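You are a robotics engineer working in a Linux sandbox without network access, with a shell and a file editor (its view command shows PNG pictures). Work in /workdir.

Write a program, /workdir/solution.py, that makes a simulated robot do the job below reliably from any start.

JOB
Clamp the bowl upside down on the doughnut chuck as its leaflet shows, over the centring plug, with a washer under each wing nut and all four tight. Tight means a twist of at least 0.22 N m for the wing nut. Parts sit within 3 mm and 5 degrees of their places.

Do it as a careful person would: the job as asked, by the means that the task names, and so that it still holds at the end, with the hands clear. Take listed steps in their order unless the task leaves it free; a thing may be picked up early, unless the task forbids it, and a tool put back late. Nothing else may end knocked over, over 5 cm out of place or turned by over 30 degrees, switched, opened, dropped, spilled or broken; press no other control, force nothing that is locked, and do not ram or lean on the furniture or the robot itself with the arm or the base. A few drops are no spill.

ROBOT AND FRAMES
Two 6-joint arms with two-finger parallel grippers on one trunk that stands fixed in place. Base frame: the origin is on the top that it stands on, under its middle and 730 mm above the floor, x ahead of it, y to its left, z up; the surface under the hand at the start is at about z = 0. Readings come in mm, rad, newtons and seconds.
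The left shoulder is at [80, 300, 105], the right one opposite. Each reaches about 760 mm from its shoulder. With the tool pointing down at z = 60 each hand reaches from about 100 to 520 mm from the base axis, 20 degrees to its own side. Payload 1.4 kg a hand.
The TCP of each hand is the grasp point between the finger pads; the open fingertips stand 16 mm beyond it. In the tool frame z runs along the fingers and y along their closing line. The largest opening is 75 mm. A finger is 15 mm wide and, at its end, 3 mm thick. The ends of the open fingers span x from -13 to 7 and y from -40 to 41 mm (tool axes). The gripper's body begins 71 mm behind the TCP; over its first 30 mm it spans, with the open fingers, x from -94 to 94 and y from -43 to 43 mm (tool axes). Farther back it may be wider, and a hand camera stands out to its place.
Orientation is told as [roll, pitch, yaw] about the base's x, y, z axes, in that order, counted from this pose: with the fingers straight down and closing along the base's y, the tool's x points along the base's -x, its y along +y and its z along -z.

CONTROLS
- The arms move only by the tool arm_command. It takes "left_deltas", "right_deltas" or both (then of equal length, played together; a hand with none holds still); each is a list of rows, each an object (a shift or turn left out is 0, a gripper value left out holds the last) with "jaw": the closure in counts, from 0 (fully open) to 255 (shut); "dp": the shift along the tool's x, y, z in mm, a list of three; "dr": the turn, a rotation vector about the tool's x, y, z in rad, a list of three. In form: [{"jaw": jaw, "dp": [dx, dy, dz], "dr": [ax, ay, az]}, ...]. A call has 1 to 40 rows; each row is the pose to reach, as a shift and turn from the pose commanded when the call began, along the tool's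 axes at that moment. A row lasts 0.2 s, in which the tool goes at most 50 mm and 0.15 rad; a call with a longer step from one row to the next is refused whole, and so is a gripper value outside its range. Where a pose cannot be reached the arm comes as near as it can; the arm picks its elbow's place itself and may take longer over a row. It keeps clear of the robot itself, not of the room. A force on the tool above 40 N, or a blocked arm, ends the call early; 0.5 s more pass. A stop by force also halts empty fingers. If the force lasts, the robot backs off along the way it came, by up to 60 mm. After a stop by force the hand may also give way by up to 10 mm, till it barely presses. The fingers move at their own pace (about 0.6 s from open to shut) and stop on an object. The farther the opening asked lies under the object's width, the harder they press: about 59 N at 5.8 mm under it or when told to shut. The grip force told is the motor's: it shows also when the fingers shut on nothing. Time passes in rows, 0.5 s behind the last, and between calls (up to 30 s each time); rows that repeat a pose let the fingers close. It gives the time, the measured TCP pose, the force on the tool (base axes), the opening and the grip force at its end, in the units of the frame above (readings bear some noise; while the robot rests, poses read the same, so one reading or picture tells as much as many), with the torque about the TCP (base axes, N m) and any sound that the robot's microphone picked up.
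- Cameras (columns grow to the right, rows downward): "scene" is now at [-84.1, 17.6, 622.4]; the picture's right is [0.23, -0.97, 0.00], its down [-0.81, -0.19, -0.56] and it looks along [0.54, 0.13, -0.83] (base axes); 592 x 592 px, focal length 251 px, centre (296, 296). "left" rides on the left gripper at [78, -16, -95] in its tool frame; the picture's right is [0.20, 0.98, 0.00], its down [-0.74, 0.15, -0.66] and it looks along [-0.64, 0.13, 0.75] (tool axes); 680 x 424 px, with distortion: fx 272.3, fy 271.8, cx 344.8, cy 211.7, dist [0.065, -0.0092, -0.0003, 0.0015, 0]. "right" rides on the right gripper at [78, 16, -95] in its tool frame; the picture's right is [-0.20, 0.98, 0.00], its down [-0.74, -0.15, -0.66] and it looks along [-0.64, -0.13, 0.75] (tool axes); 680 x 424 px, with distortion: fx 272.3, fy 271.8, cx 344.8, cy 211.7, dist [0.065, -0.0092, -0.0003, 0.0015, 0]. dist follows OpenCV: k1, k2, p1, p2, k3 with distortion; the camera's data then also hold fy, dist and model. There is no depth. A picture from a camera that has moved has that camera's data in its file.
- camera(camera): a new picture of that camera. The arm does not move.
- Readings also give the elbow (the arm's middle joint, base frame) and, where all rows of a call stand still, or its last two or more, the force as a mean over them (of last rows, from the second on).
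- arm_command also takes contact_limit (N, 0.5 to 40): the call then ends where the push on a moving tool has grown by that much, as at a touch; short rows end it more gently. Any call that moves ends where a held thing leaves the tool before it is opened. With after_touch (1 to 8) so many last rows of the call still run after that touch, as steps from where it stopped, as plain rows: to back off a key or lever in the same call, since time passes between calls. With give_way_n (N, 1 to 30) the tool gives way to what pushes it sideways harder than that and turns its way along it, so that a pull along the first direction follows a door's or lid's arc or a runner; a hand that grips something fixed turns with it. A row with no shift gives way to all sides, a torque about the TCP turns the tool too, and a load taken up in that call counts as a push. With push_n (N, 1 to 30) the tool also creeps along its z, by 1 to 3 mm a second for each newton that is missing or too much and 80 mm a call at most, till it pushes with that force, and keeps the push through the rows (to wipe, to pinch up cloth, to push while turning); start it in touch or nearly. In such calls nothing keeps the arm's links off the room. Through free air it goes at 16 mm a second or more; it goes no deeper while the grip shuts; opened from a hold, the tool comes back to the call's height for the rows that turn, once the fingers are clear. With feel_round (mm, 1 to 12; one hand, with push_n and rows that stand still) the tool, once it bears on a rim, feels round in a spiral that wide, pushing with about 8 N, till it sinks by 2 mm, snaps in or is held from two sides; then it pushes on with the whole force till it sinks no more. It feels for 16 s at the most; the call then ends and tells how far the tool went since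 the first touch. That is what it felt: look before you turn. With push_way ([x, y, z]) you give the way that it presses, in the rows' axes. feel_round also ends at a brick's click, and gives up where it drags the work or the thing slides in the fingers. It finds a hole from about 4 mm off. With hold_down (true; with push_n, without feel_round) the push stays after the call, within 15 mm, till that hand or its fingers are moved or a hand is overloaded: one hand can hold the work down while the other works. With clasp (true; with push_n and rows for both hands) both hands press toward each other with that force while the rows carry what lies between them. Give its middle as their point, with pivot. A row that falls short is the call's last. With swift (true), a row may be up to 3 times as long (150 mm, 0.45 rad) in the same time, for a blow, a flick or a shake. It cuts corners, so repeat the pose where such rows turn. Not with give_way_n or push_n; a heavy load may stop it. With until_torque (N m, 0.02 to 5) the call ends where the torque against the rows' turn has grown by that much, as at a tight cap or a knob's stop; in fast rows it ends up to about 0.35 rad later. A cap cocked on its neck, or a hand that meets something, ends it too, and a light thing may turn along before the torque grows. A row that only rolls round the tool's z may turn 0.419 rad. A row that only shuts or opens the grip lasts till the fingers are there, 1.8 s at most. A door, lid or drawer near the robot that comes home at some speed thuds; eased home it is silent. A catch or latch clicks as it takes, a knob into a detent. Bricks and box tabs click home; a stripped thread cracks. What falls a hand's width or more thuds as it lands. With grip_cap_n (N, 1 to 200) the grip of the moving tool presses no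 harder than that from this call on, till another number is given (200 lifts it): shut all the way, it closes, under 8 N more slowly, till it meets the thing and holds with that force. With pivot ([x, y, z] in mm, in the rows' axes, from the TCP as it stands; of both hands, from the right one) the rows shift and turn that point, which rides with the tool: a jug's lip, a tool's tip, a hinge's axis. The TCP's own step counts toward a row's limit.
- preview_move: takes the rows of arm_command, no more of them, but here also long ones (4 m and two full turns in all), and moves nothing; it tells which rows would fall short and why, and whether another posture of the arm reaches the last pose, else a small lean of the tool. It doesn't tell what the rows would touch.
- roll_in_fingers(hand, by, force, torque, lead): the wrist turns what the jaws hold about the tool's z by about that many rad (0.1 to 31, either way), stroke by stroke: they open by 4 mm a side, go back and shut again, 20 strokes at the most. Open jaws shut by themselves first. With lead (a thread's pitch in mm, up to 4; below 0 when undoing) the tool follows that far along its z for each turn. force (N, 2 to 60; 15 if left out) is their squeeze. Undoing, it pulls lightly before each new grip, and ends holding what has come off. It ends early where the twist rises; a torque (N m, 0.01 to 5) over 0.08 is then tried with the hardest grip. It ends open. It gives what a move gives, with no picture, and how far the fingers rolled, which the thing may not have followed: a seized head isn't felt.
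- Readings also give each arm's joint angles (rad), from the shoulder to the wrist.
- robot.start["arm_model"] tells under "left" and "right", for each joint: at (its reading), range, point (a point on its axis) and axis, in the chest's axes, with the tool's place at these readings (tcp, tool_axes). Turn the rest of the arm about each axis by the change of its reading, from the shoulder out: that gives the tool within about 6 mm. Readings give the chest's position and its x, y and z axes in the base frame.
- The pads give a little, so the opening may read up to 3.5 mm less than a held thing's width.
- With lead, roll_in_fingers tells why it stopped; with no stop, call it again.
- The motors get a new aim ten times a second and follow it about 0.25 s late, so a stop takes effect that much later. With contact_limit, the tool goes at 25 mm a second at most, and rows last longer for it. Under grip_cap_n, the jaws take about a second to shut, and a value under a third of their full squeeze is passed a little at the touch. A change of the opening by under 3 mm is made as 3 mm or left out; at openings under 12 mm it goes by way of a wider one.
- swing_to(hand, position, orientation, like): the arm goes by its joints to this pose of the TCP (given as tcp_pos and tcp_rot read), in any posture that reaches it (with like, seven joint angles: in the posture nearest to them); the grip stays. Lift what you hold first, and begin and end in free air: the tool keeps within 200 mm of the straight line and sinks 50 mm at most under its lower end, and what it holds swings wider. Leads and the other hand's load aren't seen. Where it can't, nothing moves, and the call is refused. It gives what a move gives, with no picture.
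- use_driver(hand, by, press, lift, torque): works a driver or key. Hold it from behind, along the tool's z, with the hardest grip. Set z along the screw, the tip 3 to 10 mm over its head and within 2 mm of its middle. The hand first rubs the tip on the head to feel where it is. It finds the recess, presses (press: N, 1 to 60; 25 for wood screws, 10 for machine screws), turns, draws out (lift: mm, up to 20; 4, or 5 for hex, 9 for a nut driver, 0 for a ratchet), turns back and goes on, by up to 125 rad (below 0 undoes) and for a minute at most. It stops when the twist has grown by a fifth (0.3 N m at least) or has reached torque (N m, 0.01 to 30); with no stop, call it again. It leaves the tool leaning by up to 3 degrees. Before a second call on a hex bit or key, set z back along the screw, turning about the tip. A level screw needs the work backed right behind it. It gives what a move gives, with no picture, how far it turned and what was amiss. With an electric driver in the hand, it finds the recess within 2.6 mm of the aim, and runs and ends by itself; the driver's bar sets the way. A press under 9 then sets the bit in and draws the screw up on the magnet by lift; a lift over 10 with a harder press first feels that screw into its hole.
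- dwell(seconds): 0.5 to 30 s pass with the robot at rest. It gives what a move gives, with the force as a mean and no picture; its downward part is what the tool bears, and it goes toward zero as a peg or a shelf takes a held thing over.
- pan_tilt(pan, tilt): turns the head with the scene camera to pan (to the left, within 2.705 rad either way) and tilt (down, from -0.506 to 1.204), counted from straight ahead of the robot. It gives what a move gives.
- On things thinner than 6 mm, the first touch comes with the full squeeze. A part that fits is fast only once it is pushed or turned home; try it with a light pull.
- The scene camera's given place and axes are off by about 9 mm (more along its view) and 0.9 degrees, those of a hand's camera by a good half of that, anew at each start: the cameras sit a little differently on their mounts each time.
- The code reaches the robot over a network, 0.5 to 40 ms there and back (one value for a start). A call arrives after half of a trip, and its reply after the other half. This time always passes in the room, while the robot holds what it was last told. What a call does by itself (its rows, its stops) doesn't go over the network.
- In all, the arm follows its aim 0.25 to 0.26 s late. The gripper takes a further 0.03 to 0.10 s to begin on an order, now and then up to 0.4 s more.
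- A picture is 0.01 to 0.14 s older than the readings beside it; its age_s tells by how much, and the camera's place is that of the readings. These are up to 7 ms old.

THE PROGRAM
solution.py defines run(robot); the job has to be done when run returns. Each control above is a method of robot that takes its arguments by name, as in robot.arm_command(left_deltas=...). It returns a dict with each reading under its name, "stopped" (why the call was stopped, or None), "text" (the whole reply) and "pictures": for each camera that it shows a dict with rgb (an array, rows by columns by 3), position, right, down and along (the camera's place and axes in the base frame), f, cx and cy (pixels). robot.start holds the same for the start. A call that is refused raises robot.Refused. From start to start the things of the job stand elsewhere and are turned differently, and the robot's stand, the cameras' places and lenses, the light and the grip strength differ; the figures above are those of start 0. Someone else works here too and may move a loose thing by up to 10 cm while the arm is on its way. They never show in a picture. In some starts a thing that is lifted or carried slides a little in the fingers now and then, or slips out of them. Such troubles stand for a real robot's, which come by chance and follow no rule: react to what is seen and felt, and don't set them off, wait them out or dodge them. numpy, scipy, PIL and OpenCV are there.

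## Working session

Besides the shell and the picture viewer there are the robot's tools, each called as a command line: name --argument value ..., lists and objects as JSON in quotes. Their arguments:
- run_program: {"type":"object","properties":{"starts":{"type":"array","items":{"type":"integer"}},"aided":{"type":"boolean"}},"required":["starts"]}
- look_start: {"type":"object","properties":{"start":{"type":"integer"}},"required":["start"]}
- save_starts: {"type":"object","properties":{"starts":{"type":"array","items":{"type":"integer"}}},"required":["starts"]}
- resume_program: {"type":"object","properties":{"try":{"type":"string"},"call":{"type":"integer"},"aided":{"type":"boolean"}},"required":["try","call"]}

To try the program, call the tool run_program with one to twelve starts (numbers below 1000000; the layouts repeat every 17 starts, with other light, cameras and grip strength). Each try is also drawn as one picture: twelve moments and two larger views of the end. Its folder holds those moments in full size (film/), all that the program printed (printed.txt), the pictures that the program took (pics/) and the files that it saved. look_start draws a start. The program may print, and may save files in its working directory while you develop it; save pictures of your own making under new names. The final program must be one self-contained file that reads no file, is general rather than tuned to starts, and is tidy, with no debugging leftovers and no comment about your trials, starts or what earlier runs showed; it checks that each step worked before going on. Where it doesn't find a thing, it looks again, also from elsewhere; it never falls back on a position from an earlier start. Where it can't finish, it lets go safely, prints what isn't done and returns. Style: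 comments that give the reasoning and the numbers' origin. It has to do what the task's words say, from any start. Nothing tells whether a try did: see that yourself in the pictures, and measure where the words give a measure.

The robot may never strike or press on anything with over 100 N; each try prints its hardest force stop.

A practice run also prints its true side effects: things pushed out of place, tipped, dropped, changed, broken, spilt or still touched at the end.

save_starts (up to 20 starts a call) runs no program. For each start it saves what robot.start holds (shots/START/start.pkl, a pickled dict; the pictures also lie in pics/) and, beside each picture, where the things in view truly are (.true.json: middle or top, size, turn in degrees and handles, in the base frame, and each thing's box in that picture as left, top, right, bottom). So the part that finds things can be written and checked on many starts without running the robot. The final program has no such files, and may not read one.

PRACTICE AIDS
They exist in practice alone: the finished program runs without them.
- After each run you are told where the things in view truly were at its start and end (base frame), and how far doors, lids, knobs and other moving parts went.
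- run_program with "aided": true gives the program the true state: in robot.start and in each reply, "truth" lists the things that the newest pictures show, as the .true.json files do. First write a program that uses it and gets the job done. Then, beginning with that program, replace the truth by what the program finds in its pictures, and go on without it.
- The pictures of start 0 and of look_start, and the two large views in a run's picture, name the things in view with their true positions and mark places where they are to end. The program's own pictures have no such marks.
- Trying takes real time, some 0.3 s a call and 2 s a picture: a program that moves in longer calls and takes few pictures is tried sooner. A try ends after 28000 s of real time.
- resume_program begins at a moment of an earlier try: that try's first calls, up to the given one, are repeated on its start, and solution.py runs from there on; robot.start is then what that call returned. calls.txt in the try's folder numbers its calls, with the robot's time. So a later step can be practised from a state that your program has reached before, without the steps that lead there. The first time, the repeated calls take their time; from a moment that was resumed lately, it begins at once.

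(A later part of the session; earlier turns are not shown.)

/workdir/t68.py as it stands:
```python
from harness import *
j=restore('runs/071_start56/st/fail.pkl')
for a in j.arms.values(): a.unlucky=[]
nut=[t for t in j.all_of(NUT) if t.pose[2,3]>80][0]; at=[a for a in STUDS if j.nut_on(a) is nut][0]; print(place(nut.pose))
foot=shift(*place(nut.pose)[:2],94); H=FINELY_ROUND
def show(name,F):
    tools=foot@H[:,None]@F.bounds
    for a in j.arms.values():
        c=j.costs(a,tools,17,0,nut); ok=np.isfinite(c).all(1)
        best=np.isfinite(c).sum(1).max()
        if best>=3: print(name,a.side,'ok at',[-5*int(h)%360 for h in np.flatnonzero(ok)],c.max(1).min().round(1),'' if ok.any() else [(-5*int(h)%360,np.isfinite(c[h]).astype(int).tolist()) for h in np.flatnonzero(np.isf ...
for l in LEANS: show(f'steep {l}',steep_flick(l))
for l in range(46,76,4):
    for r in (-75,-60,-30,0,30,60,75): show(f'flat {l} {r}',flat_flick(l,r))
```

```bash
cd /workdir; python3 t68.py; cat src/k_plan.py | head -120
```

```text
[ 150.07 -329.79  100.96]
steep 10.0 right ok at [] inf [(340, [0, 1, 0, 1, 1]), (335, [0, 1, 0, 1, 1]), (330, [0, 1, 0, 1, 1]), (325, [0, 1, 0, 1, 1])]
steep 17.5 right ok at [] inf [(340, [0, 1, 0, 1, 1]), (335, [0, 1, 0, 1, 1]), (330, [0, 1, 0, 1, 1]), (325, [0, 1, 0, 1, 1])]
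steep 25.0 right ok at [] inf [(335, [0, 1, 0, 1, 1]), (330, [0, 1, 0, 1, 1]), (325, [0, 1, 0, 1, 1]), (320, [0, 1, 0, 1, 1])]
steep 50.5 left ok at [] inf [(270, [0, 1, 1, 1, 0]), (265, [0, 1, 1, 1, 0])]
steep 56.0 left ok at [255] 7.3 
steep 62.5 left ok at [255, 250, 245] 6.4 
steep 70.0 left ok at [255, 250, 245, 240, 235] 5.7 
steep 77.5 left ok at [250, 245, 240, 235, 230] 6.5 
steep 85.0 left ok at [245, 240, 235, 230, 225] 7.8 
flat 46 -60 left ok at [] inf [(270, [0, 1, 1, 0, 1]), (265, [0, 1, 1, 0, 1])]
flat 50 -75 left ok at [] inf [(265, [0, 1, 1, 0, 1]), (260, [0, 1, 1, 0, 1])]
flat 50 -60 left ok at [] inf [(270, [0, 1, 1, 1, 1]), (265, [0, 1, 1, 1, 1]), (260, [0, 1, 1, 1, 1])]
flat 50 -30 left ok at [] inf [(275, [0, 1, 1, 1, 0]), (270, [0, 1, 1, 1, 0]), (265, [0, 1, 1, 1, 0]), (260, [0, 1, 1, 0, 1])]
flat 50 30 left ok at [] inf [(255, [0, 1, 1, 1, 0]), (250, [0, 1, 1, 1, 0])]
flat 54 -75 left ok at [] inf [(260, [0, 1, 1, 1, 1]), (255, [0, 1, 1, 1, 1])]
flat 54 -60 left ok at [] inf [(270, [0, 1, 1, 1, 1]), (265, [0, 1, 1, 1, 1]), (260, [0, 1, 1, 1, 1]), (255, [0, 1, 1, 1, 1])]
flat 54 -30 left ok at [] inf [(260, [0, 1, 1, 1, 1]), (255, [0, 1, 1, 1, 1])]
flat 54 0 left ok at [] inf [(265, [0, 1, 1, 1, 0]), (260, [0, 1, 1, 1, 0]), (255, [0, 1, 1, 1, 0]), (250, [0, 1, 1, 1, 0])]
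flat 54 30 left ok at [] inf [(260, [0, 1, 1, 1, 0]), (255, [0, 1, 1, 1, 0]), (250, [0, 1, 1, 1, 0]), (245, [0, 1, 1, 1, 0])]
flat 54 60 left ok at [] inf [(235, [0, 1, 1, 1, 0]), (230, [1, 0, 1, 1, 0])]
flat 58 -75 left ok at [] inf [(260, [0, 1, 1, 1, 1]), (255, [0, 1, 1, 1, 1]), (250, [0, 1, 1, 1, 1])]
flat 58 -60 left ok at [] inf [(265, [0, 1, 1, 1, 1]), (260, [0, 1, 1, 1, 1]), (255, [0, 1, 1, 1, 1]), (250, [0, 1, 1, 1, 1])]
flat 58 -30 left ok at [] inf [(255, [0, 1, 1, 1, 1]), (250, [0, 1, 1, 1, 1])]
flat 58 0 left ok at [] inf [(240, [1, 0, 1, 1, 1])]
flat 58 30 left ok at [] inf [(265, [0, 1, 1, 1, 0]), (260, [0, 1, 1, 1, 0]), (255, [0, 1, 1, 1, 0]), (250, [0, 1, 1, 1, 0])]
flat 58 60 left ok at [] inf [(235, [1, 1, 1, 1, 0])]
flat 62 -75 left ok at [] inf [(260, [0, 1, 1, 1, 1]), (255, [0, 1, 1, 1, 1]), (250, [0, 1, 1, 1, 1]), (245, [0, 1, 1, 1, 1])]
flat 62 -60 left ok at [] inf [(260, [0, 1, 1, 1, 1]), (255, [0, 1, 1, 1, 1]), (250, [0, 1, 1, 1, 1]), (245, [0, 1, 1, 1, 1])]
flat 62 -30 left ok at [] inf [(255, [0, 1, 1, 1, 1]), (250, [0, 1, 1, 1, 1]), (245, [0, 1, 1, 1, 1]), (240, [1, 0, 1, 1, 1])]
flat 62 0 left ok at [240] 8.8 
flat 62 30 left ok at [] inf [(240, [1, 1, 1, 1, 0]), (235, [1, 1, 1, 1, 0])]
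flat 62 60 left ok at [] inf [(235, [1, 1, 1, 1, 0]), (230, [1, 1, 1, 1, 0]), (220, [1, 0, 1, 1, 1])]
flat 62 75 left ok at [] inf [(230, [1, 1, 1, 1, 0])]
flat 66 -75 left ok at [] inf [(255, [0, 1, 1, 1, 1])]
flat 66 -60 left ok at [] inf [(260, [0, 1, 1, 1, 1]), (255, [0, 1, 1, 1, 1]), (250, [0, 1, 1, 1, 1]), (245, [0, 1, 1, 1, 1])]
flat 66 -30 left ok at [240] 8.9 
flat 66 0 left ok at [235] 8.9 
flat 66 30 left ok at [] inf [(240, [1, 1, 1, 1, 0]), (235, [1, 1, 1, 1, 0]), (230, [1, 1, 1, 1, 0]), (225, [1, 0, 1, 1, 1])]
flat 66 60 left ok at [] inf [(235, [1, 1, 1, 1, 0]), (230, [1, 1, 1, 1, 0]), (225, [1, 1, 1, 1, 0])]
flat 66 75 left ok at [] inf [(230, [1, 1, 1, 1, 0])]
flat 70 -75 left ok at [] inf [(270, [0, 1, 1, 1, 0]), (265, [0, 1, 1, 1, 0]), (260, [0, 1, 1, 1, 0]), (255, [0, 1, 1, 1, 0])]
flat 70 -60 left ok at [] inf [(255, [0, 1, 1, 1, 1])]
flat 70 -30 left ok at [] inf [(250, [0, 1, 1, 1, 1]), (245, [0, 1, 1, 1, 1]), (240, [0, 1, 1, 1, 1]), (235, [1, 0, 1, 1, 1])]
flat 70 0 left ok at [] inf [(235, [1, 1, 1, 1, 0]), (225, [1, 0, 1, 1, 1])]
flat 70 30 left ok at [] inf [(240, [1, 1, 1, 1, 0]), (235, [1, 1, 1, 1, 0]), (230, [1, 1, 1, 1, 0]), (225, [1, 0, 1, 1, 1])]
flat 70 60 left ok at [] inf [(235, [1, 1, 1, 1, 0]), (230, [1, 1, 1, 1, 0])]
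flat 70 75 left ok at [] inf [(230, [1, 1, 1, 1, 0]), (225, [1, 1, 1, 1, 0])]
flat 74 -75 left ok at [] inf [(270, [0, 1, 1, 1, 0]), (265, [0, 1, 1, 1, 0]), (260, [0, 1, 1, 1, 0]), (255, [0, 1, 1, 1, 0])]
flat 74 -60 left ok at [] inf [(275, [0, 1, 1, 1, 0]), (270, [0, 1, 1, 1, 0]), (265, [0, 1, 1, 1, 0]), (260, [0, 1, 1, 1, 0])]
flat 74 -30 left ok at [] inf [(235, [1, 1, 1, 1, 0])]
flat 74 0 left ok at [] inf [(235, [1, 1, 1, 1, 0]), (230, [1, 1, 1, 1, 0])]
flat 74 30 left ok at [230, 225] 8.5 
flat 74 60 left ok at [] inf [(235, [1, 1, 1, 1, 0]), (230, [1, 1, 1, 1, 0])]
flat 74 75 left ok at [] inf [(235, [1, 1, 1, 0, 0]), (230, [1, 1, 1, 0, 0]), (225, [1, 1, 1, 0, 0])]


# ---------------------------------------------------------------- choosing hands and grasps

# A place to put a thing or to take it from: its poses there, how high the hand comes straight down,
# and the cost of each pose.
Stop = collections.namedtuple("Stop", "poses rise extra")
Leg = collections.namedtuple("Leg", "arm thing take grasp width opening put")  # put: None for the thing's own place
Push = collections.namedtuple("Push", "arm thing start end move")  # the tool's poses in the thing's frame; its shift
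Rake = collections.namedtuple("Rake", "kind move")
STRIDE = 15 * DEG
ROUND = rot(Z, -STRIDE * np.arange(24))  # clockwise from above, as a nut goes on
FINELY_ROUND = rot(Z, -STRIDE / 3 * np.arange(72))
RISE = 40.0
RELAY = 2.5  # the cost of putting a thing down on the way; a lean of 30 degrees costs 0.5 at each end

# Where shut fingertips can push a thing along: the radius of a knob or rim, and the height of what they slide on.
RIMS = {PLUG: [(16, 8), (54, 0)], BOWL: [(24, 44), (62, 0)], RING: [(95, 0)], WASHER: [(12, 0)], NUT: [(10, 0), (19, 0)]}
FINGERTIPS = np.array([(x, y, TIP) for x in (-FINGER_EDGE - 2, FINGER_EDGE) for y in (-3, 3)])
RUN_UP = 7.0  # they come down so far behind it
# What lies beyond the fingers' reach is raked in with the ring. Its edge comes down so far behind a knob's axis,
# and passes at this height, 3 mm over the knob's foot.
KNOBS = {PLUG: (16, 11), BOWL: (24.5, 47)}
RAKE_RUN_UP = 14.0
RING_EDGE = (95, 0, RING_THICKNESS)


def alike(kind):
    """The turns of a thing that change nothing."""
    return ROUND[::24 // kind.turns] if kind.turns else ROUND


def lowered(kind, poses, height=0.0):
    """Poses shifted so that the thing's lowest point is at that height."""
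    return shift(z=height - apply(poses, kind.shape.corners)[..., Z].min(axis=-1)) @ poses


class Planner(Survey):
    """Finds the cheapest way to bring a thing to its place, if need be by putting it down and taking it anew."""

    def costs(self, arm, tools, rise, opening, but=None):
        """The cost of coming straight down to each tool pose; infinite where it cannot be done."""
        cost = np.full(tools.shape[:-2], np.inf)
        lean = np.pi - tilt_of(tools)
        near = (lean < np.where(tools[..., Z, 3] > 150, 120, 88) * DEG) & (np.linalg.norm(place(tools) - place(SHOULDER[arm.side]), axis=-1) < 790)
        q = arm.posture(np.stack([tools[near], shift(z=rise) @ tools[near]]))
        room = room_left(q).min(axis=0)
        # A thing never lies in the fingers quite as planned, so there is some leeway once it is held.
        leeway = arm.held is not None
        near[near] = fine = room > 0.04 - 0.025 * leeway
        if fine.any():
            q, opening = q[0, fine], np.broadcast_to(opening, near.shape)[near]
            centres, radii = arm_balls(arm.side, arm.links(q), opening)
            # The fingertips may touch what they stand over; the bulkier a part, the farther it has to stay off.
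            clear = distance_to(self.obstacles(arm, but), centres + 3.5 * UP) - 1.35 * radii
            bulk = clear[:, radii > 4].min(axis=1)
            own = own_clearance(arm.side, q, opening)
            # What went wrong in one posture is tried again in another, if there is one.
            unlucky = sum(3 * np.exp(-np.sum((q - past) ** 2, axis=1) / 0.4 ** 2) for past in arm.unlucky)
            cost[near] = np.where((clear.min(axis=1) > -3 * leeway) & (own > -3), 0.03 / room[fine] + 3 / (np.abs(bulk) + 2) + unlucky
                                  + 0.5 * np.maximum(10 - own, 0) + 0.5 * (lean[near] / 0.52) ** 2, np.inf)
        return cost

    def table(self, kind, stop, grasps=None, but=None):
        """Costs by arm, pose and grasp; of all the kind's grasps, unless others are given."""
        grip = GRIPS[kind]
        grasps, opening = (grip.grasps, grip.openings) if grasps is None else (grasps, grip.opening)
        tools = stop.poses[:, None] @ grasps
        return np.array([self.costs(arm, tools, stop.rise, opening, but) + np.reshape(stop.extra, (-1, 1))
                         for arm in self.arms.values()])

    def beyond_bench(self, spots):
        """How far spots may be off the top. It is convex, so it lies under all between the things and the robot's feet."""
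        known = [place(thing.guess)[:2] for thing in self.calibration.spans if isinstance(thing, Thing) and thing.sights]
        bounds = ConvexHull(known + [place(T)[:2] for T in SHOULDER.values()]).equations
        return (spots[..., :2] @ bounds[:, :2].T + bounds[:, 2]).max(axis=-1)

    def free_spots(self, kind, count):
        """Roomy spots on the bench."""
        spots = np.array(list(itertools.product(range(130, 640, 20), range(-500, 501, 20), [0.0])))
        room = np.minimum.reduce([distance_to(self.obstacles(top=False), spots + 5 * UP),
                                  20 - self.beyond_bench(spots) + kind.shape.radius,
                                  *[np.linalg.norm(spots - place(T) * [1, 1, 0], axis=1) - 130 for T in SHOULDER.values()]])
        merit, chosen = np.minimum(room - kind.shape.radius, 70) - 0.08 * np.abs(spots[:, Y]), []
        merit[room < kind.shape.radius + 10] = -np.inf
        while len(chosen) < count and merit.max() > -np.inf:
            chosen.append(spots[np.argmax(merit)])
            merit[np.linalg.norm(spots - chosen[-1], axis=1) < (70 if kind.small else 45)] = -np.inf
        return chosen

    def hubs(self, kind, count):
        """Ways to rest a thing on the bench, as pairs of stops: to put it there, and to take it again."""
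        pairs = []
        for spot in self.free_spots(kind, count):
            for turn in kind.headings(2 * STRIDE):
                upright = shift(*spot) @ turn @ alike(kind)
                if kind is WASHER:  # the fingertips may stand out below it
                    pairs.append([Stop(shift(z=4) @ upright, RISE, 0), Stop(upright, RISE, 0)])
                    continue
                if kind is not NUT:
                    pairs.append([Stop(upright, RISE, 0)] * 2)
                    continue
                # No hand can turn a nut by the 96 degrees from lying to standing without meeting the
                # bench, but a nut that is let go up to 24 degrees askew falls back on its foot.
                tilts = np.repeat([-24, -16, -8, 0, 8, 16, 24], 2) * DEG
                askew = lowered(NUT, np.tile(upright, (7, 1, 1)) @ rot(X, tilts))
                pairs.append([Stop(askew, RISE, 8 * tilts ** 2), Stop(upright, RISE, 0)])
                pairs += [[Stop(shift(*spot) @ turn @ rest @ alike(NUT), RISE, 0)] * 2 for rest in NUT.rests[:2]]
        return pairs

    def plan(self, things, goal_costs):
        """The first leg of the cheapest way for one of these things. goal_costs are by arm and grasp."""
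        kind = things[0].kind
        grip, arms = GRIPS[kind], list(self.arms.values())
        # Pads that close on the flat ends of a lying nut's boss turn it square, so they may come askew.
        skews = (0, 20, -20) if kind is NUT else (0,)
        turns = np.concatenate([alike(kind) @ shift(z=6) @ rot(Y, skew * DEG) @ shift(z=-6) for skew in skews])
        takes = np.array([self.table(kind, Stop(thing.pose @ turns, RISE, 0), but=thing) for thing in things])
        takes[:, :, len(alike(kind)):] += np.where(grip.widths == BOSS, 1, np.inf)
        for count in (0, 8, 40):
```

```bash
cd /workdir; cat src/a_base.py src/c_space.py
```

```text
"""Clamp a bowl on a doughnut chuck: plug, bowl, ring, four washers, four wing nuts.

Lengths are in mm, angles in rad, forces in N; a pose is a 4x4 matrix in the robot's base frame.
"""
import collections
import contextlib
import functools
import itertools
import re

import cv2
import numpy as np
from scipy.linalg import block_diag
from scipy.ndimage import median_filter, uniform_filter
from scipy.spatial import ConvexHull
from scipy.spatial.transform import Rotation

DEG = np.pi / 180
X, Y, Z = 0, 1, 2
UP = np.array([0.0, 0.0, 1.0])


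class Setback(Exception):
    """A step did not work out; it can be tried again after a fresh look."""


class Defeat(Exception):
    """A step has failed too often to be tried again."""


class Stopped(Setback):
    """The controller has ended a move early."""


# ---------------------------------------------------------------- poses

def unit(v):
    return v / np.maximum(np.linalg.norm(v, axis=-1, keepdims=True), 1e-12)


def wrap(angle, period=2 * np.pi):
    return (angle + period / 2) % period - period / 2


def rot(axis, angle):
    """Turn about a coordinate axis; an array of angles gives an array of poses."""
    i, j = (axis + 1) % 3, (axis + 2) % 3
    T = np.zeros(np.shape(angle) + (4, 4))
    T[..., axis, axis] = T[..., 3, 3] = 1
    T[..., i, i] = T[..., j, j] = np.cos(angle)
    T[..., j, i] = np.sin(angle)
    T[..., i, j] = -T[..., j, i]
    return T


def shift(x=0.0, y=0.0, z=0.0):
    T = np.zeros(np.broadcast(x, y, z).shape + (4, 4)) + np.eye(4)
    T[..., 0, 3], T[..., 1, 3], T[..., 2, 3] = x, y, z
    return T


def nudge(step):
    """Pose of a step [shift, rotation vector]."""
    step = np.asarray(step, float)
    T = shift(step[..., 0], step[..., 1], step[..., 2])
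    T[..., :3, :3] = Rotation.from_rotvec(step[..., 3:].reshape(-1, 3)).as_matrix().reshape(T[..., :3, :3].shape)
    return T


def step_of(T):
    """Inverse of nudge."""
    turn = Rotation.from_matrix(T[..., :3, :3].reshape(-1, 3, 3)).as_rotvec()
    return np.concatenate([T[..., :3, 3], turn.reshape(T[..., :3, 3].shape)], axis=-1)


def gap(A, B):
    """Shift and turn that take A to B, along the base's axes."""
    return np.r_[B[:3, 3] - A[:3, 3], Rotation.from_matrix(B[:3, :3] @ A[:3, :3].T).as_rotvec()]


def moved(T, step):
    """T after such a shift and turn."""
    out = nudge(step) @ T
    out[:3, 3] = T[:3, 3] + step[:3]
    return out


def inv(T):
    return np.linalg.inv(T)


def place(T):
    return T[..., :3, 3]


def apply(T, points):
    return np.asarray(points, float) @ np.swapaxes(T[..., :3, :3], -1, -2) + T[..., None, :3, 3]


def heading(v):
    return np.arctan2(v[..., 1], v[..., 0])


def tilt_of(T):
    return np.arccos(np.clip(T[..., 2, 2], -1, 1))


def level(T):
    """The upright pose with the same place and heading."""
    return shift(*place(T)) @ rot(Z, heading(T[:3, X]))


def between(A, B, count):
    """Poses on the straight way from A (left out) to B."""
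    step = step_of(inv(A) @ B)
    return A @ nudge(np.linspace(0, 1, count + 1)[1:, None] * step)


def pointing(yaw, lean=0.0, side=0.0):
    """Tool axes: fingers down, then leaning outward along the yaw, and sideways."""
    return rot(Z, yaw) @ rot(Y, -np.asarray(lean)) @ rot(X, side) @ rot(Y, np.pi)


# ---------------------------------------------------------------- kinematics

# Link offsets, joint axes and ranges as robot.start["arm_model"] gives them, with all six
# angles counted the same way on both arms.
LINKS = [((0, 0, 0), Z), ((20, 0, 0), Y), ((0, 0, 264), Y), ((-60, 0, 245), Y), ((0, 0, 74), X), ((0, 0, 0), Z)]
FLANGE_TO_TCP = shift(44, 0, 166.3)
SHOULDER = {"left": shift(60, 300, 105), "right": shift(60, -300, 105)}
UPPER_ARM, FOREARM, ELBOW_BEND = 264.0, np.hypot(60, 245), np.arctan2(60, 245)
# The first joint is kept to the half in front; the elbow is kept off the stretched arm.
LOWEST = np.array([-2.5, -1.536, ELBOW_BEND + 0.12, -1.536, -1.536, -2.059])
HIGHEST = np.array([2.5, 2.059, 3.054, 1.536, 1.536, 2.059])


def frames(side, q):
    """Poses of the six links and, last, of the TCP; q may be an array of postures."""
    T, out = SHOULDER[side], []
    for j, (offset, axis) in enumerate(LINKS):
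        T = T @ shift(*offset) @ rot(axis, q[..., j])
        out.append(T)
    return np.stack(out + [T @ FLANGE_TO_TCP], axis=-3)


def forward(side, q):
    return frames(side, q)[..., 6, :, :]


def inverse(side, T):
    """Joint angles for tool poses, elbow up; NaN beyond reach."""
    W = inv(SHOULDER[side]) @ T @ inv(FLANGE_TO_TCP)
    q0 = heading(place(W))
    W = rot(Z, -q0) @ W
    pitch = np.arctan2(W[..., 0, 2], W[..., 2, 2]) % (2 * np.pi)
    q4 = -np.arcsin(np.clip(W[..., 1, 2], -1, 1))
    q5 = np.arctan2(W[..., 1, 0], W[..., 1, 1])
    r = W[..., 0, 3] - 20 - 74 * np.sin(pitch)
    z = W[..., 2, 3] - 74 * np.cos(pitch)
    cosine = (r * r + z * z - UPPER_ARM ** 2 - FOREARM ** 2) / (2 * UPPER_ARM * FOREARM)
    bend = np.arccos(np.where(np.abs(cosine) <= 1, cosine, np.nan))
    q1 = np.arctan2(r, z) - np.arctan2(FOREARM * np.sin(bend), UPPER_ARM + FOREARM * np.cos(bend))
    q2 = bend + ELBOW_BEND
    return np.stack([q0, q1, q2, pitch - q1 - q2, q4, q5], axis=-1)


def joint_axes(F):
    return np.stack([F[..., j, :3, axis] for j, (_, axis) in enumerate(LINKS)], axis=-2)


def jacobian(side, q, point=(0, 0, 0)):
    """Motion [shift, turn] of a point that rides with the tool, per joint."""
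    F = frames(side, q)
    axes = joint_axes(F)
    return np.vstack([np.cross(axes, apply(F[6], [point]) - place(F[:6])).T, axes.T])


def room_left(q):
    """How far the nearest joint is from its end; negative beyond reach."""
    return np.nan_to_num(np.minimum(q - LOWEST, HIGHEST - q).min(axis=-1), nan=-1.0)


# Rough link masses (kg) with their link and centre. They only shape the sag; its size is fitted.
MASSES = [(1.2, 1, (0, 0, 132)), (1.0, 2, (-30, 0, 122)), (0.4, 3, (0, 0, 37)), (0.35, 4, (0, 0, 15)),
          (0.7, 5, (4, 0, 76))]


def weight_torque(side, q):
    """What the arm's own weight asks of each joint, in N m."""
    F = frames(side, q)
    axes, torque = joint_axes(F), np.zeros(np.shape(q))
    for mass, link, centre in MASSES:
        lever = apply(F[..., link, :, :], [centre]) - place(F[..., :link + 1, :, :])
        torque[..., :link + 1] += (axes[..., :link + 1, :] * np.cross(lever, -9.81e-3 * mass * UP)).sum(-1)
    return torque


# ---------------------------------------------------------------- room to move

def crate(low, high, T=np.eye(4), bore=None):
    """An obstacle: the box between two corners in the frame T or, given a bore, the upright tube in that box."""
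    low, high = np.array(low, float), np.array(high, float)
    return inv(T @ shift(*(low + high) / 2)), (high - low) / 2, bore


def drum(radius, bottom, top, T=np.eye(4), bore=0.0):
    return crate((-radius, -radius, bottom), (radius, radius, top), T, bore)


def distance_to(obstacles, points):
    """Distance from each point to the nearest obstacle, negative inside."""
    nearest = np.full(points.shape[:-1], 1e3, np.float32)
    points = np.moveaxis(points, -1, 0).astype(np.float32)
    for to_local, half, bore in obstacles:
        x, y, z = np.tensordot(to_local[:3, :3].astype(np.float32), points, 1)
        x, y, z = x + float(to_local[0, 3]), y + float(to_local[1, 3]), z + float(to_local[2, 3])
        if bore is None:
            out = [np.abs(x) - float(half[0]), np.abs(y) - float(half[1])]
        else:
            radius = np.sqrt(x * x + y * y)
            out = [np.maximum(radius - float(half[0]), (bore or -1e3) - radius)]
        out.append(np.abs(z) - float(half[2]))
        inside = np.minimum(np.maximum.reduce(out), 0)
        np.minimum(nearest, np.sqrt(sum(np.maximum(o, 0) ** 2 for o in out)) + inside, out=nearest)
    return nearest


def beads(start, end, radius):
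    """Overlapping balls [x, y, z, radius] along a line."""
    count = int(np.linalg.norm(np.subtract(end, start)) / max(1.2 * radius, 3.5)) + 2
    return np.c_[np.linspace(start, end, count), np.full(count, radius)]


# The hand as the cameras show it, in the tool's frame. A finger is a wedge: its straight edge
# faces the camera, its sloping edge runs back to the gripper's body, and it thickens on the way.
TIP = 16.3
FINGER_EDGE = 5.0
FINGER_SLOPE = [(-62, -94), (-46, -88), (-41, -66), (-31, -51), (-13, -33), (TIP, -5)]
FINGER_THICKNESS = [(-55, 26), (-51, 21), (0, 6), (TIP, 3)]
CAMERA_PLACE = {"left": (78, -16, -95), "right": (78, 16, -95)}


def finger_balls():
    rows = []
    for z in (TIP - 1.6, 11, 6, 0, -8, -18, -30, -43, -56):
        r = np.interp(z, *np.transpose(FINGER_THICKNESS)) / 2
        rows.append(beads((FINGER_EDGE - r, r, z), (np.interp(z, *np.transpose(FINGER_SLOPE)) + r, r, z), r))
    return np.vstack(rows)


FINGER_BALLS = finger_balls()
LINK_BALLS = {1: beads((0, 0, 140), (0, 0, 264), 48), 2: beads((-60, 0, 20), (-60, 0, 245), 42),
              3: np.vstack([beads((0, 0, 37), (0, 0, 74), 42), beads((-60, 0, 30), (-75, 0, 74), 36), [(-40, 0, 74, 36)]])}


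@functools.cache
def hand_balls(side):
    """With the fingers shut; their balls come first."""
    camera = np.add(CAMERA_PLACE[side], (6, 0, -7))
    body = [beads((x, -33, -74), (x, 33, -74), 15) for x in (-80, -56, -32, -8)]
    return np.vstack([FINGER_BALLS, FINGER_BALLS * [1, -1, 1, 1], *body, beads((-44, 0, -105), (-44, 0, -140), 33),
                      beads((0, 0, -110), camera, 13), [[*camera, 20]]])


def arm_balls(side, F, opening, load=None):
    """Centres and radii of the balls that fill an arm, its hand and what it holds."""
    tool = hand_balls(side) if load is None else np.vstack([hand_balls(side), load])
    groups = {**LINK_BALLS, 6: tool}
    centres = [apply(F[..., link, :, :], balls[:, :3]) for link, balls in groups.items()]
    apart = np.multiply.outer(opening, np.repeat([0.5, -0.5], len(FINGER_BALLS)))
    centres[-1][..., :apart.shape[-1], :] += apart[..., None] * F[..., 6, None, :3, Y]
    return np.concatenate(centres, axis=-2), np.concatenate([balls[:, 3] for balls in groups.values()])


PARKED = np.array([0, -0.6, 1.3, 1.3, 0, 0])  # upright over its own foot, an idle arm hides least and blocks nothing
# The controller keeps a coarse hand off both arms' base plates and upper arms. These balls ride with a
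# finger; they and the measures below were fitted to where preview_move falls short, and hold within 5 mm.
GUARDS = np.array([(1, 1, 4, 8), (-29, -8, -34, 26), (1, 9, -36, 11), (-6, 14, -66, 16), (-65, -9, -70, 39)], float)


def own_clearance(side, q, opening):
    F = frames(side, q)
    balls = np.vstack([GUARDS, GUARDS * [1, -1, 1, 1], (-46, 0, -131, 32), (81, 1.1 * CAMERA_PLACE[side][Y], -113, 17)])
    apart = np.multiply.outer(opening, np.repeat([0.5, -0.5, 0], [len(GUARDS), len(GUARDS), 2]))
    centres = apply(F[..., 6, :, :], balls[:, :3]) + apart[..., None] * F[..., 6, None, :3, Y]
    # With the wrist over the first joint's axis, the controller could swing that joint either way.
    room = (inv(F[..., 0, :, :]) @ F[..., 4, :, :])[..., X, 3] - 35
    for name, shoulder in SHOULDER.items():
        link = F[..., 1, :, :] if name == side else frames(name, PARKED)[1]
        plate, upper = centres - place(shoulder) - (2, 0, -63), apply(inv(link), centres)
        plate[..., Y] -= np.clip(plate[..., Y], -71, 71)
        upper[..., Z] -= np.clip(upper[..., Z], 0, UPPER_ARM)
        nearest = np.minimum(np.linalg.norm(plate, axis=-1) - 42, np.linalg.norm(upper, axis=-1) - 48)
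        room = np.minimum(room, (nearest - balls[:, 3]).min(axis=-1))
    return room


def connect(start, goal, free, rng):
    """Corners of a way through joint space: direct if it is free, else by two random trees."""
    def reach(a, b):
        way = np.linspace(a, b, int(np.abs(b - a).max() / 0.04) + 2)
        ok = free(way)
        return way[-1] if ok.all() else way[max(np.argmin(ok) - 2, 0)]

    def linked(a, b):
        return np.allclose(reach(a, b), b)

    if linked(start, goal):
        return [start, goal]
    trees = [[[start]], [[goal]]]
    for attempt in range(400):
        # Drawing the upper arm back lifts the hand, so the samples lean that way.
        target = start + rng.random() * (goal - start) + rng.normal(0, 0.15 + attempt / 300, 6) - [0, 0.25, 0.1, 0, 0, 0]
        target = np.clip(target, LOWEST + 0.1, HIGHEST - 0.1)
        ends = []
        for tree in (trees if attempt % 2 else trees[::-1]):
            branch = min(tree, key=lambda b: np.linalg.norm(b[-1] - target))
            ends.append(reach(branch[-1], target))
            tree.append(branch + [ends[-1]])
            target = ends[-1]
        if np.allclose(*ends):
            corners, way = trees[0][-1] + trees[1][-1][-2::-1], [start]
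            at = 0
            while at < len(corners) - 1:
                at = next((k for k in range(len(corners) - 1, at + 1, -1) if linked(corners[at], corners[k])), at + 1)
                way.append(corners[at])
            return way
    raise Setback("no free way for the arm")
```

```bash
cd /workdir; cat src/e_parts.py | sed -n 60,131p; sed -n 120,206p src/k_plan.py
```

```text
           give=(3, 0.2), tint=METAL)
BOARD = Kind("peg board", Shape(brick((-110, -46, 0), (110, 46, 7)),
                                *[lathe([(0, 7), (5.3, 7), (5.3, 18), (3, 18), (3, 22), (0, 22)], 12, at) for at in PEGS]),
             [crate((-110, -46, 0), (110, 46, 7))] + [drum(5.3, 0, 22, T=shift(*at)) for at in PEGS], turns=1, tint=WOOD)
REST = Kind("ring rest", Shape(brick((-85, -41, 0), (85, -29, 15)), brick((-85, 29, 0), (85, 41, 15)), brick((-6, -29, 0), (6, 29, 4))),
            [crate((-85, -41, 0), (85, 41, 16))], turns=2, tint=((-1, 0, 0), 3))
# The leaflet leans back from its lower edge, its print toward -y; every other panel gives the lines between them.
SHEET = shift(0, -96, 0) @ rot(X, 61 * DEG)
PRINT = [brick((-210, 0, -1), (210, 303, 0))] + [brick((x, y, 0), (x + 100, y + 132, 0.1))
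                                                 for x, y in ((-200, 10), (-100, 142), (0, 10), (100, 142))]
LEAFLET = Kind("leaflet", Shape(*[(apply(SHEET, corners), faces) for corners, faces in PRINT]),
               [crate((-210, 0, -110), (210, 303, 0), SHEET)], turns=1)
# Sections of a finger: z, near and far edge along x, and the thickness at each.
FINGER = [(-62, 5.3, -65, 27, 8), (-51, 5.3, -54.3, 24.4, 7), (-10.8, 5.3, -28.6, 7.4, 4), (16.8, 5.3, -7.4, 2.4, 2.4)]


def finger_pair(width, grow=0.0, sections=FINGER):
    inner = width / 2 + 0.7 - grow
    one = np.array([[(far - grow, inner, z + grow), (near + grow, inner, z + grow), (near + grow, inner + a + 2 * grow, z + grow),
                     (far - grow, inner + b + 2 * grow, z + grow)] for z, near, far, a, b in sections])
    return capped(one), capped(one[:, ::-1] * [1, -1, 1])


def fingers(width):
    return Kind("fingers", Shape(*finger_pair(width), crease=-1), turns=1)


PALM = brick((-94, -66, -100), (6, 66, -48))


def hand_shape(width):
    """All of the hand that stands in its camera's way, with half a millimetre for blur."""
    return Shape(*finger_pair(width, 0.5), PALM)


def pinch(leans, depth):
    """Tool poses that close along y on the origin, with the fingers' lowest corner so deep below it."""
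    leans = np.asarray(leans) * DEG
    along = np.clip(leans / 0.5, -1, 1) * FINGER_EDGE  # the point of the fingers' end that lies under the origin
    lowest = (FINGER_EDGE - np.abs(along)) * np.abs(np.sin(leans))
    return shift(z=lowest - depth) @ pointing(0, leans) @ shift(-along, 0, -TIP)


class Grip:
    """How a kind is held. A family of grasps is (tool poses in the thing's frame, the width that the fingers read, cost)."""

    def __init__(self, families, spare, squeeze, mass):
        self.grasps = np.vstack([poses for poses, _, _ in families])
        self.widths, self.costs = np.vstack([np.tile(rest, (len(poses), 1)) for poses, *rest in families]).T
        self.openings, self.opening = self.widths + spare, self.widths[0] + spare
        self.squeeze, self.mass = squeeze, mass


# At a little over 50 degrees the camera meets the bench, so the steps are finer there.
LEANS = np.r_[np.arange(-27.5, 41, 7.5), 46, 50.5, 56, np.arange(62.5, 86, 7.5)]
QUARTER = rot(Z, np.pi / 2)
SPAN, BOSS = 37.8, 13.0  # what the fingers read across a nut's wings and across its boss
FROM_ABOVE = shift(z=WING_TIP) @ QUARTER @ pinch(LEANS, 11)
GRIPS = {
    PLUG: Grip([(shift(z=18) @ pinch(LEANS, 7.5), 31, 0)], spare=21, squeeze=40, mass=0.06),   # by its knob
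    BOWL: Grip([(shift(z=52) @ pinch(LEANS, 6.5), 47.5, 0)], spare=20, squeeze=45, mass=0.1),  # by its foot
    # By its wall, between two holes and either way round. Fingers that reached deeper would meet the bowl.
    RING: Grip([(rot(Z, a * DEG) @ shift(0, 69.7, 9) @ rot(Z, way) @ pinch(LEANS, 4.5), 49.8, 0)
                for a in (-22, -11, 0, 11, 22) for way in (0, np.pi)], spare=18, squeeze=55, mass=0.17),
    # By its rim: deep in the fingers where there is room below it, with the very tips on a bare top.
    WASHER: Grip([(shift(z=1) @ pinch(LEANS, depth), 22.9, cost) for depth, cost in ((5.5, 0), (1.5, 3))],
                 spare=13, squeeze=50, mass=0.006),
    # Standing or lying by the tips of its wings; lying also along its boss, to get it out of a corner.
    NUT: Grip([(FROM_ABOVE, SPAN, 0)]
              + [(shift(z=WING_TIP) @ rot(X, tilt * DEG) @ QUARTER @ pinch(np.arange(-35, 46, 8), 5.5), SPAN, 0) for tilt in (96, -96)]
              + [(shift(z=6) @ rot(X, tilt * DEG) @ pinch((-35, -25, -10, 10, 30, 45), 5), BOSS, 2) for tilt in (90, -90)],
              spare=15, squeeze=25, mass=0.012)}
        for count in (0, 8, 40):
            hubs = self.hubs(kind, count)
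            onward = goal_costs[None]
            if hubs:
                puts = [self.table(kind, put) for put, _ in hubs]
                down = np.array([table.min(axis=1) for table in puts])
                up = np.array([(table if put is take else self.table(kind, take)).min(axis=1)
                               for table, (put, take) in zip(puts, hubs)])
                for _ in range(3):
                    value = RELAY + (up + onward.min(axis=0) + grip.costs).min(axis=(1, 2))
                    onward = np.vstack([goal_costs[None], down + value[:, None, None]])
            total = takes + onward.min(axis=0)[:, None] + grip.costs
            which, a, turn, g = np.unravel_index(np.argmin(total), total.shape)
            if total.min() < (np.inf if count else 2 * RELAY):
                hub = np.argmin(onward[:, a, g]) - 1
                put = None if hub < 0 else hubs[hub][0].poses[np.argmin(puts[hub][a, :, g])]
                return Leg(arms[a], things[which], turns[turn], grip.grasps[g], grip.widths[g], grip.openings[g], put)
        return self.plan_push(things, onward.min(axis=0) + grip.costs)

    def way_to_push(self, thing, move, count):
        """The best of so many random ways to set the shut fingertips behind a thing and push it along, or None.

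        Rolled about the fingers, the hand has its camera at the side and can lean farther than for a grasp.
        """
        def touching(turns, spots):
            corners = apply(turns, FINGERTIPS)
            return shift(*(spots - corners[np.arange(len(turns)), corners[..., Z].argmin(axis=1)]).T) @ turns

        # Friction keeps the fingertips in their place on a rim that they meet up to 25 degrees aslant.
        yaw, lean, roll, aslant = self.rng.uniform((-180, -30, -105, -25), (180, 86, 105, 25), (count, 4)).T * DEG
        turns = pointing(yaw, lean) @ rot(Z, roll)
        radius, height = self.rng.choice(RIMS[thing.kind], count).T
        spots = thing.middle * [1, 1, 0] + place(rot(Z, heading(move) + aslant) @ shift(-radius - 2, 0, height))
        starts, options = touching(turns, spots), [(np.inf, None)]
        for arm in self.arms.values():
            first = (self.costs(arm, starts, 20, 0) + self.costs(arm, shift(*-RUN_UP * unit(move)) @ starts, 20, 0, thing)
                     + 8 * aslant ** 2)
            k = np.repeat(np.argsort(first)[:20], 50)
            # In a narrow place the hand has to swing round the fingertips on the way.
            swings = self.rng.normal(0, (0, 0, 0, 0.08, 0.08, 0.16), (len(k), 6))
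            ends, middles = (touching(nudge(share * swings) @ turns[k], spots[k] + share * move) for share in (1, 0.5))
            costs = first[k] + sum(self.costs(arm, tools, 20, 0, thing) for tools in (middles, ends)) + 3 * np.linalg.norm(swings, axis=1)
            best = np.argmin(costs)
            options.append((costs[best], Push(arm, thing, *inv(thing.pose) @ [starts[k[best]], ends[best]], move)))
        return min(options, key=lambda option: option[0])[1]

    def ways_to_rake(self, leg, grasps=None):
        """Poses of the ring standing behind a knob, its top toward it and leaning over it, and their costs by arm, pose and grasp.

        Hanging from a level hand like a hoe, the ring reaches 50 mm farther than the fingers do, and the hand passes over the studs.
        """
        thing, ring = self.all_of(leg.kind)[0], self.all_of(RING)
        radius, height = KNOBS[leg.kind]
        tilts = np.arange(0, 25, 6) * DEG
        starts = (shift(*thing.middle[:2], height) @ rot(Z, heading(leg.move)) @ shift(-radius - RAKE_RUN_UP)
                  @ rot(Y, np.pi / 2 + tilts) @ inv(shift(*RING_EDGE)))
        ends = shift(*leg.move + RAKE_RUN_UP * unit(leg.move)) @ starts
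        balls = balls_of(RING, np.eye(4))
        obstacles = HEAD_POST + self.walls() + [o for other in self.things if other not in [thing, *ring] for o in other.obstacles()]
        room = (distance_to(obstacles, apply(np.linspace(starts, ends, 5), balls[:, :3])) - balls[:, 3]).min(axis=(0, 2))
        extra = np.repeat(np.where(room > 3, 20 / np.abs(room), np.inf), len(ROUND))
        starts, ends = ((poses[:, None] @ ROUND).reshape(-1, 4, 4) for poses in (starts, ends))
        return starts, sum(self.table(RING, Stop(poses, RISE, extra), grasps) for poses in (starts, ends)) / 2

    def plan_push(self, things, onward):
        """No hand can take these things where they lie: find a way to push one along the bench to where one can."""
        kind, options = things[0].kind, []
        foot = 12 if kind is NUT else kind.solids[0][1][X]
        fineness = 1 if kind.small else 2  # a large thing has less choice
        for thing, way in itertools.product(things, rot(Z, np.arange(0, 2 * np.pi, STRIDE / fineness))[:, :3, X]):
            ends = [(np.inf, thing, way)]
            for length in range(24, 125, 12 // fineness):
                path = thing.middle * [1, 1, 0] + np.linspace(0, length, 8)[:, None] * way + 5 * UP
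                room = distance_to(self.obstacles(but=thing, top=False), path) - foot
                if (self.floor_under(thing.middle) == 0 and room.min() > min(room[0], 3) - 2
                        and self.beyond_bench(path[-1]) < max(25, foot - 10)):
                    takes = self.table(kind, Stop(shift(*length * way) @ thing.pose @ alike(kind), RISE, 0), but=thing)
                    ends.append(((takes + onward[:, None]).min() + length / 100, thing, length * way))
            options.append(min(ends, key=lambda end: end[0]))
        options = sorted((option for option in options if option[0] < np.inf), key=lambda option: option[0])
        for count, (_, thing, move) in itertools.product((10000, 80000), options):
            push = self.way_to_push(thing, move, count)
            if push:
                return push
            if kind in KNOBS and self.ways_to_rake(Rake(kind, move))[1].min() < np.inf:
                return Rake(kind, move)
        raise Setback(f"no way to bring the {kind.name} to its place")
```

```bash
cd /workdir; cat src/d_arm.py src/o_run.py
```

```text
# ---------------------------------------------------------------- the arms

# The servos act like springs (N m per rad: torque read over distance from the command), and a
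# joint comes to rest about DRAG short of its command, and by DRAG_PER_LOAD more for each N m that it bears.
STIFFNESS = np.array([80.0, 80, 80, 10, 10, 10])
DRAG = np.array([3.2, 2.3, 2.5, 5, 6, 6]) * 1e-3
DRAG_PER_LOAD = np.array([0, 1, 1, 2.5, 0, 0]) * 1e-3
OPEN = 75.0
DOWNWARD = np.diag([-1.0, 1, -1])  # the tool's axes from which its orientation is counted

# What is fitted anew for each arm: joint offsets, sag per N m of weight, the first joint's backlash,
# the seat of the arm and that of its camera. Guesses and spreads are those of calibrations by camera.
OFFSETS, SAG, SLACK, SEAT, MOUNT = slice(0, 6), slice(6, 10), 10, slice(11, 17), slice(17, 23)
ARM_GUESS = np.r_[0, 0.007, 0, 0, 0, 0, 5e-4, 6e-4, 0.009, 0.016, -0.002, 0, 0, 0, 0, -0.0145, 0, np.zeros(6)]
ARM_SPREAD = np.r_[0.008, 0.008, 0.01, 0.04, 0.03, 0.045, 4e-4, 4e-4, 0.004, 0.004, 0.001,
                   3, 3, 3, 0.005, 0.006, 1e-5, 4, 3.5, 6, 0.007, 0.007, 0.007]
# The hand is read within millimetres even where the wrist is degrees off, so the seat makes up for
# what the wrist's offsets do to the TCP in a common posture.
WRIST_LEVERS = jacobian("left", np.array([0, 0.44, 1.33, 1.37, 0, 0]))[:3] * [0, 0, 0, 1, 1, 1]


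def joint_errors(side, errors, q, slack):
    """True joint angles less the read ones."""
    out = errors[..., OFFSETS] + np.zeros(np.shape(q))
    out[..., 1:5] += errors[..., SAG] * weight_torque(side, q)[..., 1:5]
    out[..., 0] += errors[..., SLACK] * slack
    return out


def seat(side, errors):
    step = errors[..., SEAT].copy()
    step[..., :3] -= errors[..., OFFSETS] @ WRIST_LEVERS.T
    return SHOULDER[side] @ nudge(step) @ inv(SHOULDER[side])


def true_tool(side, errors, q, slack):
    return seat(side, errors) @ forward(side, q + joint_errors(side, errors, q, slack))


class Arm:
    """One arm: its readings, its fitted errors, and moves in true coordinates."""

    def __init__(self, robot, side):
        self.robot, self.side, self.other = robot, side, None
        self.errors = ARM_GUESS.copy()
        self.slack = 0.0          # which side of its backlash the first joint lies on, -1 to 1
        self.opening = OPEN       # as last asked for
        self.held = None          # the kind of thing in the fingers ...
        self.hold = None          # ... its pose in the tool's frame ...
        self.held_width = 0.0     # ... and what the fingers read on it
        self.unlucky = []         # postures in which the present step has met a setback
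        self.read(robot.start)
        self.aim = self.q.copy()  # the posture last commanded ...
        self.adrift = False       # ... which is known only roughly after a stop
        self.mount = inv(forward(side, self.q)) @ camera_pose(robot.start["pictures"][side])

    def read(self, reply):
        """Take in a reply. Angles read in steps of 0.1 degree, the TCP finer, so they are merged."""
        side = self.side
        a = np.array(reply[side + "_joint angles"], float)
        mirror = -1 if side == "left" else 1
        q = np.array([mirror * a[0], a[1], a[3], a[4], mirror * (a[5] - np.pi / 2), mirror * a[6]])
        told = shift(*reply[side + "_tcp_pos"])
        told[:3, :3] = Rotation.from_euler("xyz", reply[side + "_tcp_rot"]).as_matrix() @ DOWNWARD
        weight = 1 / np.repeat([0.1, 6e-4], 3)
        J = jacobian(side, q) * weight[:, None]
        self.q = q + np.linalg.solve(J.T @ J + np.eye(6) / 8e-4 ** 2, J.T @ (gap(forward(side, q), told) * weight))
        self.width = reply[side + "_gripper_width"]
        self.squeeze = reply[side + "_finger_force"]
        self.force, self.twist = np.array(reply[side + "_wrist_force"]), reply[side + "_moment"][Z]

    @property
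    def pose(self):
        return true_tool(self.side, self.errors, self.q, self.slack)

    def posture(self, T):
        """The readings at which the tool is truly at T."""
        q = inverse(self.side, inv(seat(self.side, self.errors)) @ T)
        return q - joint_errors(self.side, self.errors, q, 0)

    def links(self, q):
        return seat(self.side, self.errors) @ frames(self.side, q + joint_errors(self.side, self.errors, q, 0))

    def drag(self, q):
        return DRAG + DRAG_PER_LOAD * np.abs(weight_torque(self.side, q))

    def strain(self, q, force=(0, 0, 0), point=(0, 0, 0), torque=(0, 0, 0)):
        """How far the command must lead to carry the load and to exert a force and torque."""
        need = jacobian(self.side, q, point).T @ np.r_[np.multiply(force, 1e-3), torque]
        if self.held is not None:
            need += jacobian(self.side, q, place(self.hold))[Z] * 9.81e-3 * GRIPS[self.held].mass
        return need / STIFFNESS

    def exerted(self, point=(0, 0, 0)):
        """Force at a point of the tool, and torque about the upright, that explain the joints' lag."""
        lag, drag = self.aim - self.q - self.strain(self.q), self.drag(self.q)
        J = jacobian(self.side, self.q, point)[[0, 1, 2, 5]].T * [1e-3, 1e-3, 1e-3, 1]
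        return np.linalg.lstsq(J / (STIFFNESS * drag)[:, None], lag / drag, rcond=None)[0]

    def play(self, postures, opening=None, pace=1.0, **options):
        """Command postures one after the other, in as many rows and calls as the limits ask for."""
        rows, at = [], self.aim
        for q in np.clip(postures, LOWEST + 0.005, HIGHEST - 0.005):
            for count in itertools.count(1):
                way = np.linspace(at, q, count + 1)
                T = forward(self.side, way)
                steps = np.linalg.norm(step_of(inv(T[:-1]) @ T[1:]).reshape(-1, 2, 3), axis=2)
                if (steps < np.multiply(pace, (46, 0.14))).all():
                    break
            rows.extend(way[1:])
            at = q
        for first in range(0, len(rows), 40):
            part = np.array(rows[first:first + 40])
            steps = step_of(inv(forward(self.side, self.aim)) @ forward(self.side, part))
            deltas = [{"dp": s[:3].tolist(), "dr": s[3:].tolist()} for s in steps]
            if opening is not None:
                deltas[0]["jaw"] = int(round(255 * (1 - opening / OPEN)))
                self.opening = opening
            before = self.q
            reply = self.robot.arm_command(**{self.side + "_deltas": deltas}, **options)
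            self.read(reply)
            self.aim = part[-1]
            trail = self.q[0] - np.r_[before[0], part[:, 0]]
            far = trail[np.abs(trail) > 0.015]
            self.slack = np.sign(far[-1]) if far.size else np.clip(self.slack + trail[0] / 0.002, -1, 1)
            alarm = re.search(r"row (\d+).*left the tool", reply["stopped"] or "")
            short = "out of reach" in reply["text"]
            if reply["stopped"]:
                # A stop sets the command of both arms to where they are, but one that has been pushing then springs back.
                self.other.read(reply)
                self.aim, self.other.aim, self.adrift = self.q.copy(), self.other.q.copy(), True
            elif short:
                short = np.linalg.norm(place(forward(self.side, self.aim) - forward(self.side, self.q))) > 20
                self.aim = self.q.copy()
                self.rest()
            # A knock on a held thing can pass for its loss; the fingers tell whether it is still there.
            if alarm and (self.held is None or abs(self.width - self.held_width) < 1):
                return self.play(np.reshape(rows[first + int(alarm[1]):], (-1, 6)), pace=pace, **options)
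            if reply["stopped"] or short:
                raise Stopped(f"the {self.side} arm stopped short ({reply['stopped'] or 'out of reach'})")

    def rest(self):
        """Command the posture that the arm has. Rows count from the last command, so that must be known."""
        self.adrift, q = False, self.q + self.strain(self.q)
        T, mirror = forward(self.side, q), -1 if self.side == "left" else 1
        with contextlib.suppress(self.robot.Refused):
            self.read(self.robot.swing_to(
                hand=self.side, position=place(T).tolist(),
                orientation=Rotation.from_matrix(T[:3, :3] @ DOWNWARD).as_euler("xyz").tolist(),
                like=[mirror * q[0], q[1], 0, q[2], q[3], mirror * q[4] + np.pi / 2, mirror * q[5]]))
            self.aim = q

    def follow(self, postures, force=(0, 0, 0), point=(0, 0, 0), **options):
        """Go through postures, leading each joint by its drag, its load and a force (or one for each posture)."""
        postures = np.atleast_2d(postures)
        if np.isnan(postures).any():
            raise Setback(f"out of the {self.side} arm's reach")
        aims, at = [], self.q
        for q, push in zip(postures, np.broadcast_to(force, (len(postures), 3))):
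            aims.append(q + self.drag(q) * np.clip((q - at) / 0.004, -1, 1) + self.strain(q, push, point))
            at = q
        self.play(aims, **options)

    def glide(self, T, stride=10.0, **options):
        """Go straight to T, so many mm a row."""
        step = step_of(inv(self.pose) @ T)
        count = int(max(np.linalg.norm(step[:3]) / stride, np.linalg.norm(step[3:]) / 0.12)) + 1
        self.follow(self.posture(between(self.pose, T, count)), **options)

    def settle(self, T, point=(0, 0, 0), within=0.6, height=1.2, angle=0.015, tries=12):
        """Bring a point of the tool to its place in T, in free air. Returns the miss in mm.

        The joints stick and then slip by about 5 mrad, so small corrections cannot be shared out
        among all six. Each try moves only the set of joints that promises the smallest miss.
        """
        weight = 1 / np.array([within, within, height, angle, angle, angle])
        extra = np.zeros(6)
        for attempt in range(tries + 1):
            q = self.q
            miss = gap(self.pose @ shift(*point), T @ shift(*point)) * weight
            if attempt == tries or (np.linalg.norm(miss[:3]) < 1 and np.linalg.norm(miss[3:]) < 1.5):
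                return np.linalg.norm(miss[:2]) * within
            J, options = jacobian(self.side, q, point) * weight[:, None], []
            for chosen in list(itertools.product((False, True), repeat=6))[1:]:
                move = np.linalg.lstsq(J * chosen, miss, rcond=None)[0]
                move = np.sign(move) * np.maximum(np.abs(move), 0.0035) * chosen
                options.append((np.sum((miss - J @ move) ** 2) + np.sum((0.0015 * J * chosen) ** 2), move))
            move = min(options, key=lambda o: o[0])[1]
            extra = np.where(move * extra > 0, extra, 0)
            self.play([q + move + 0.8 * self.drag(q) * np.sign(move) + extra + self.strain(q)])
            extra = np.where(np.abs(self.q - q) > 0.002, 0, extra + 0.002 * np.sign(move))

    def shut(self, force):
        """Close on what is between the fingers; a capped grip takes about a second."""
        self.play([self.aim] * 6, opening=0, grip_cap_n=force)
        return self.width

    def open(self, opening):
        """Open the fingers; a wrist that is wound up is eased first, or it would spring."""
        self.held = None
        if np.abs(self.aim - self.q).max() > 0.03:
            self.play([self.q])
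        self.play([self.aim] * 2, opening=opening)


# ---------------------------------------------------------------- seeing it through

class Worker(Clamping):
    def free_hands(self):
        """After a setback: put down what is still held, and lift the open fingers clear."""
        for arm in self.arms.values():
            if self.holding(arm):
                self.set_aside(arm)
            elif not parked(arm):
                if arm.held is not None:
                    self.note_loss(arm.held, place(arm.pose @ arm.hold))
                self.let_go(arm, min(arm.width + 12, OPEN), 25)

    def persist(self, step, *arguments):
        """Do a step, and begin it anew after each setback."""
        for arm in self.arms.values():
            arm.unlucky = []
        for count in range(8):
            try:
                if count:
                    self.free_hands()
                return step(*arguments)
            except (Setback, self.robot.Refused, np.linalg.LinAlgError) as setback:
                reason = setback
                for arm in self.arms.values():
                    arm.unlucky.append(arm.q)
        raise Defeat(reason)

    def withdraw(self):
        for arm in self.arms.values():
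            self.park(arm)

    def steps(self):
        """What is to be done, in the leaflet's order."""
        return ([("finding the chuck", self.overview)]
                + [(f"calibrating the {side} arm", self.calibrate, arm) for side, arm in self.arms.items()]
                + [(f"fitting the {kind.name}", self.seat, kind) for kind in (PLUG, BOWL, RING)]
                + [(f"fitting washer {k}", self.seat, WASHER, at) for k, at in enumerate(STUDS, 1)]
                + [("fitting the wing nuts", self.fit_nuts), ("tightening the wing nuts", self.tighten),
                   ("taking the hands away", self.withdraw)])


def run(robot):
    worker = Worker(robot)
    steps = worker.steps()
    try:
        while steps:
            worker.persist(*steps[0][1:])
            steps.pop(0)
        print("The bowl is clamped and all four wing nuts are tight.")
    except Exception as reason:  # whatever it is, the hands must still be freed
        print(f"Stopped: {reason}. Not done: {', '.join(step[0] for step in steps)}.")
        for step in (worker.free_hands, worker.withdraw):
                worker.persist(step)
```

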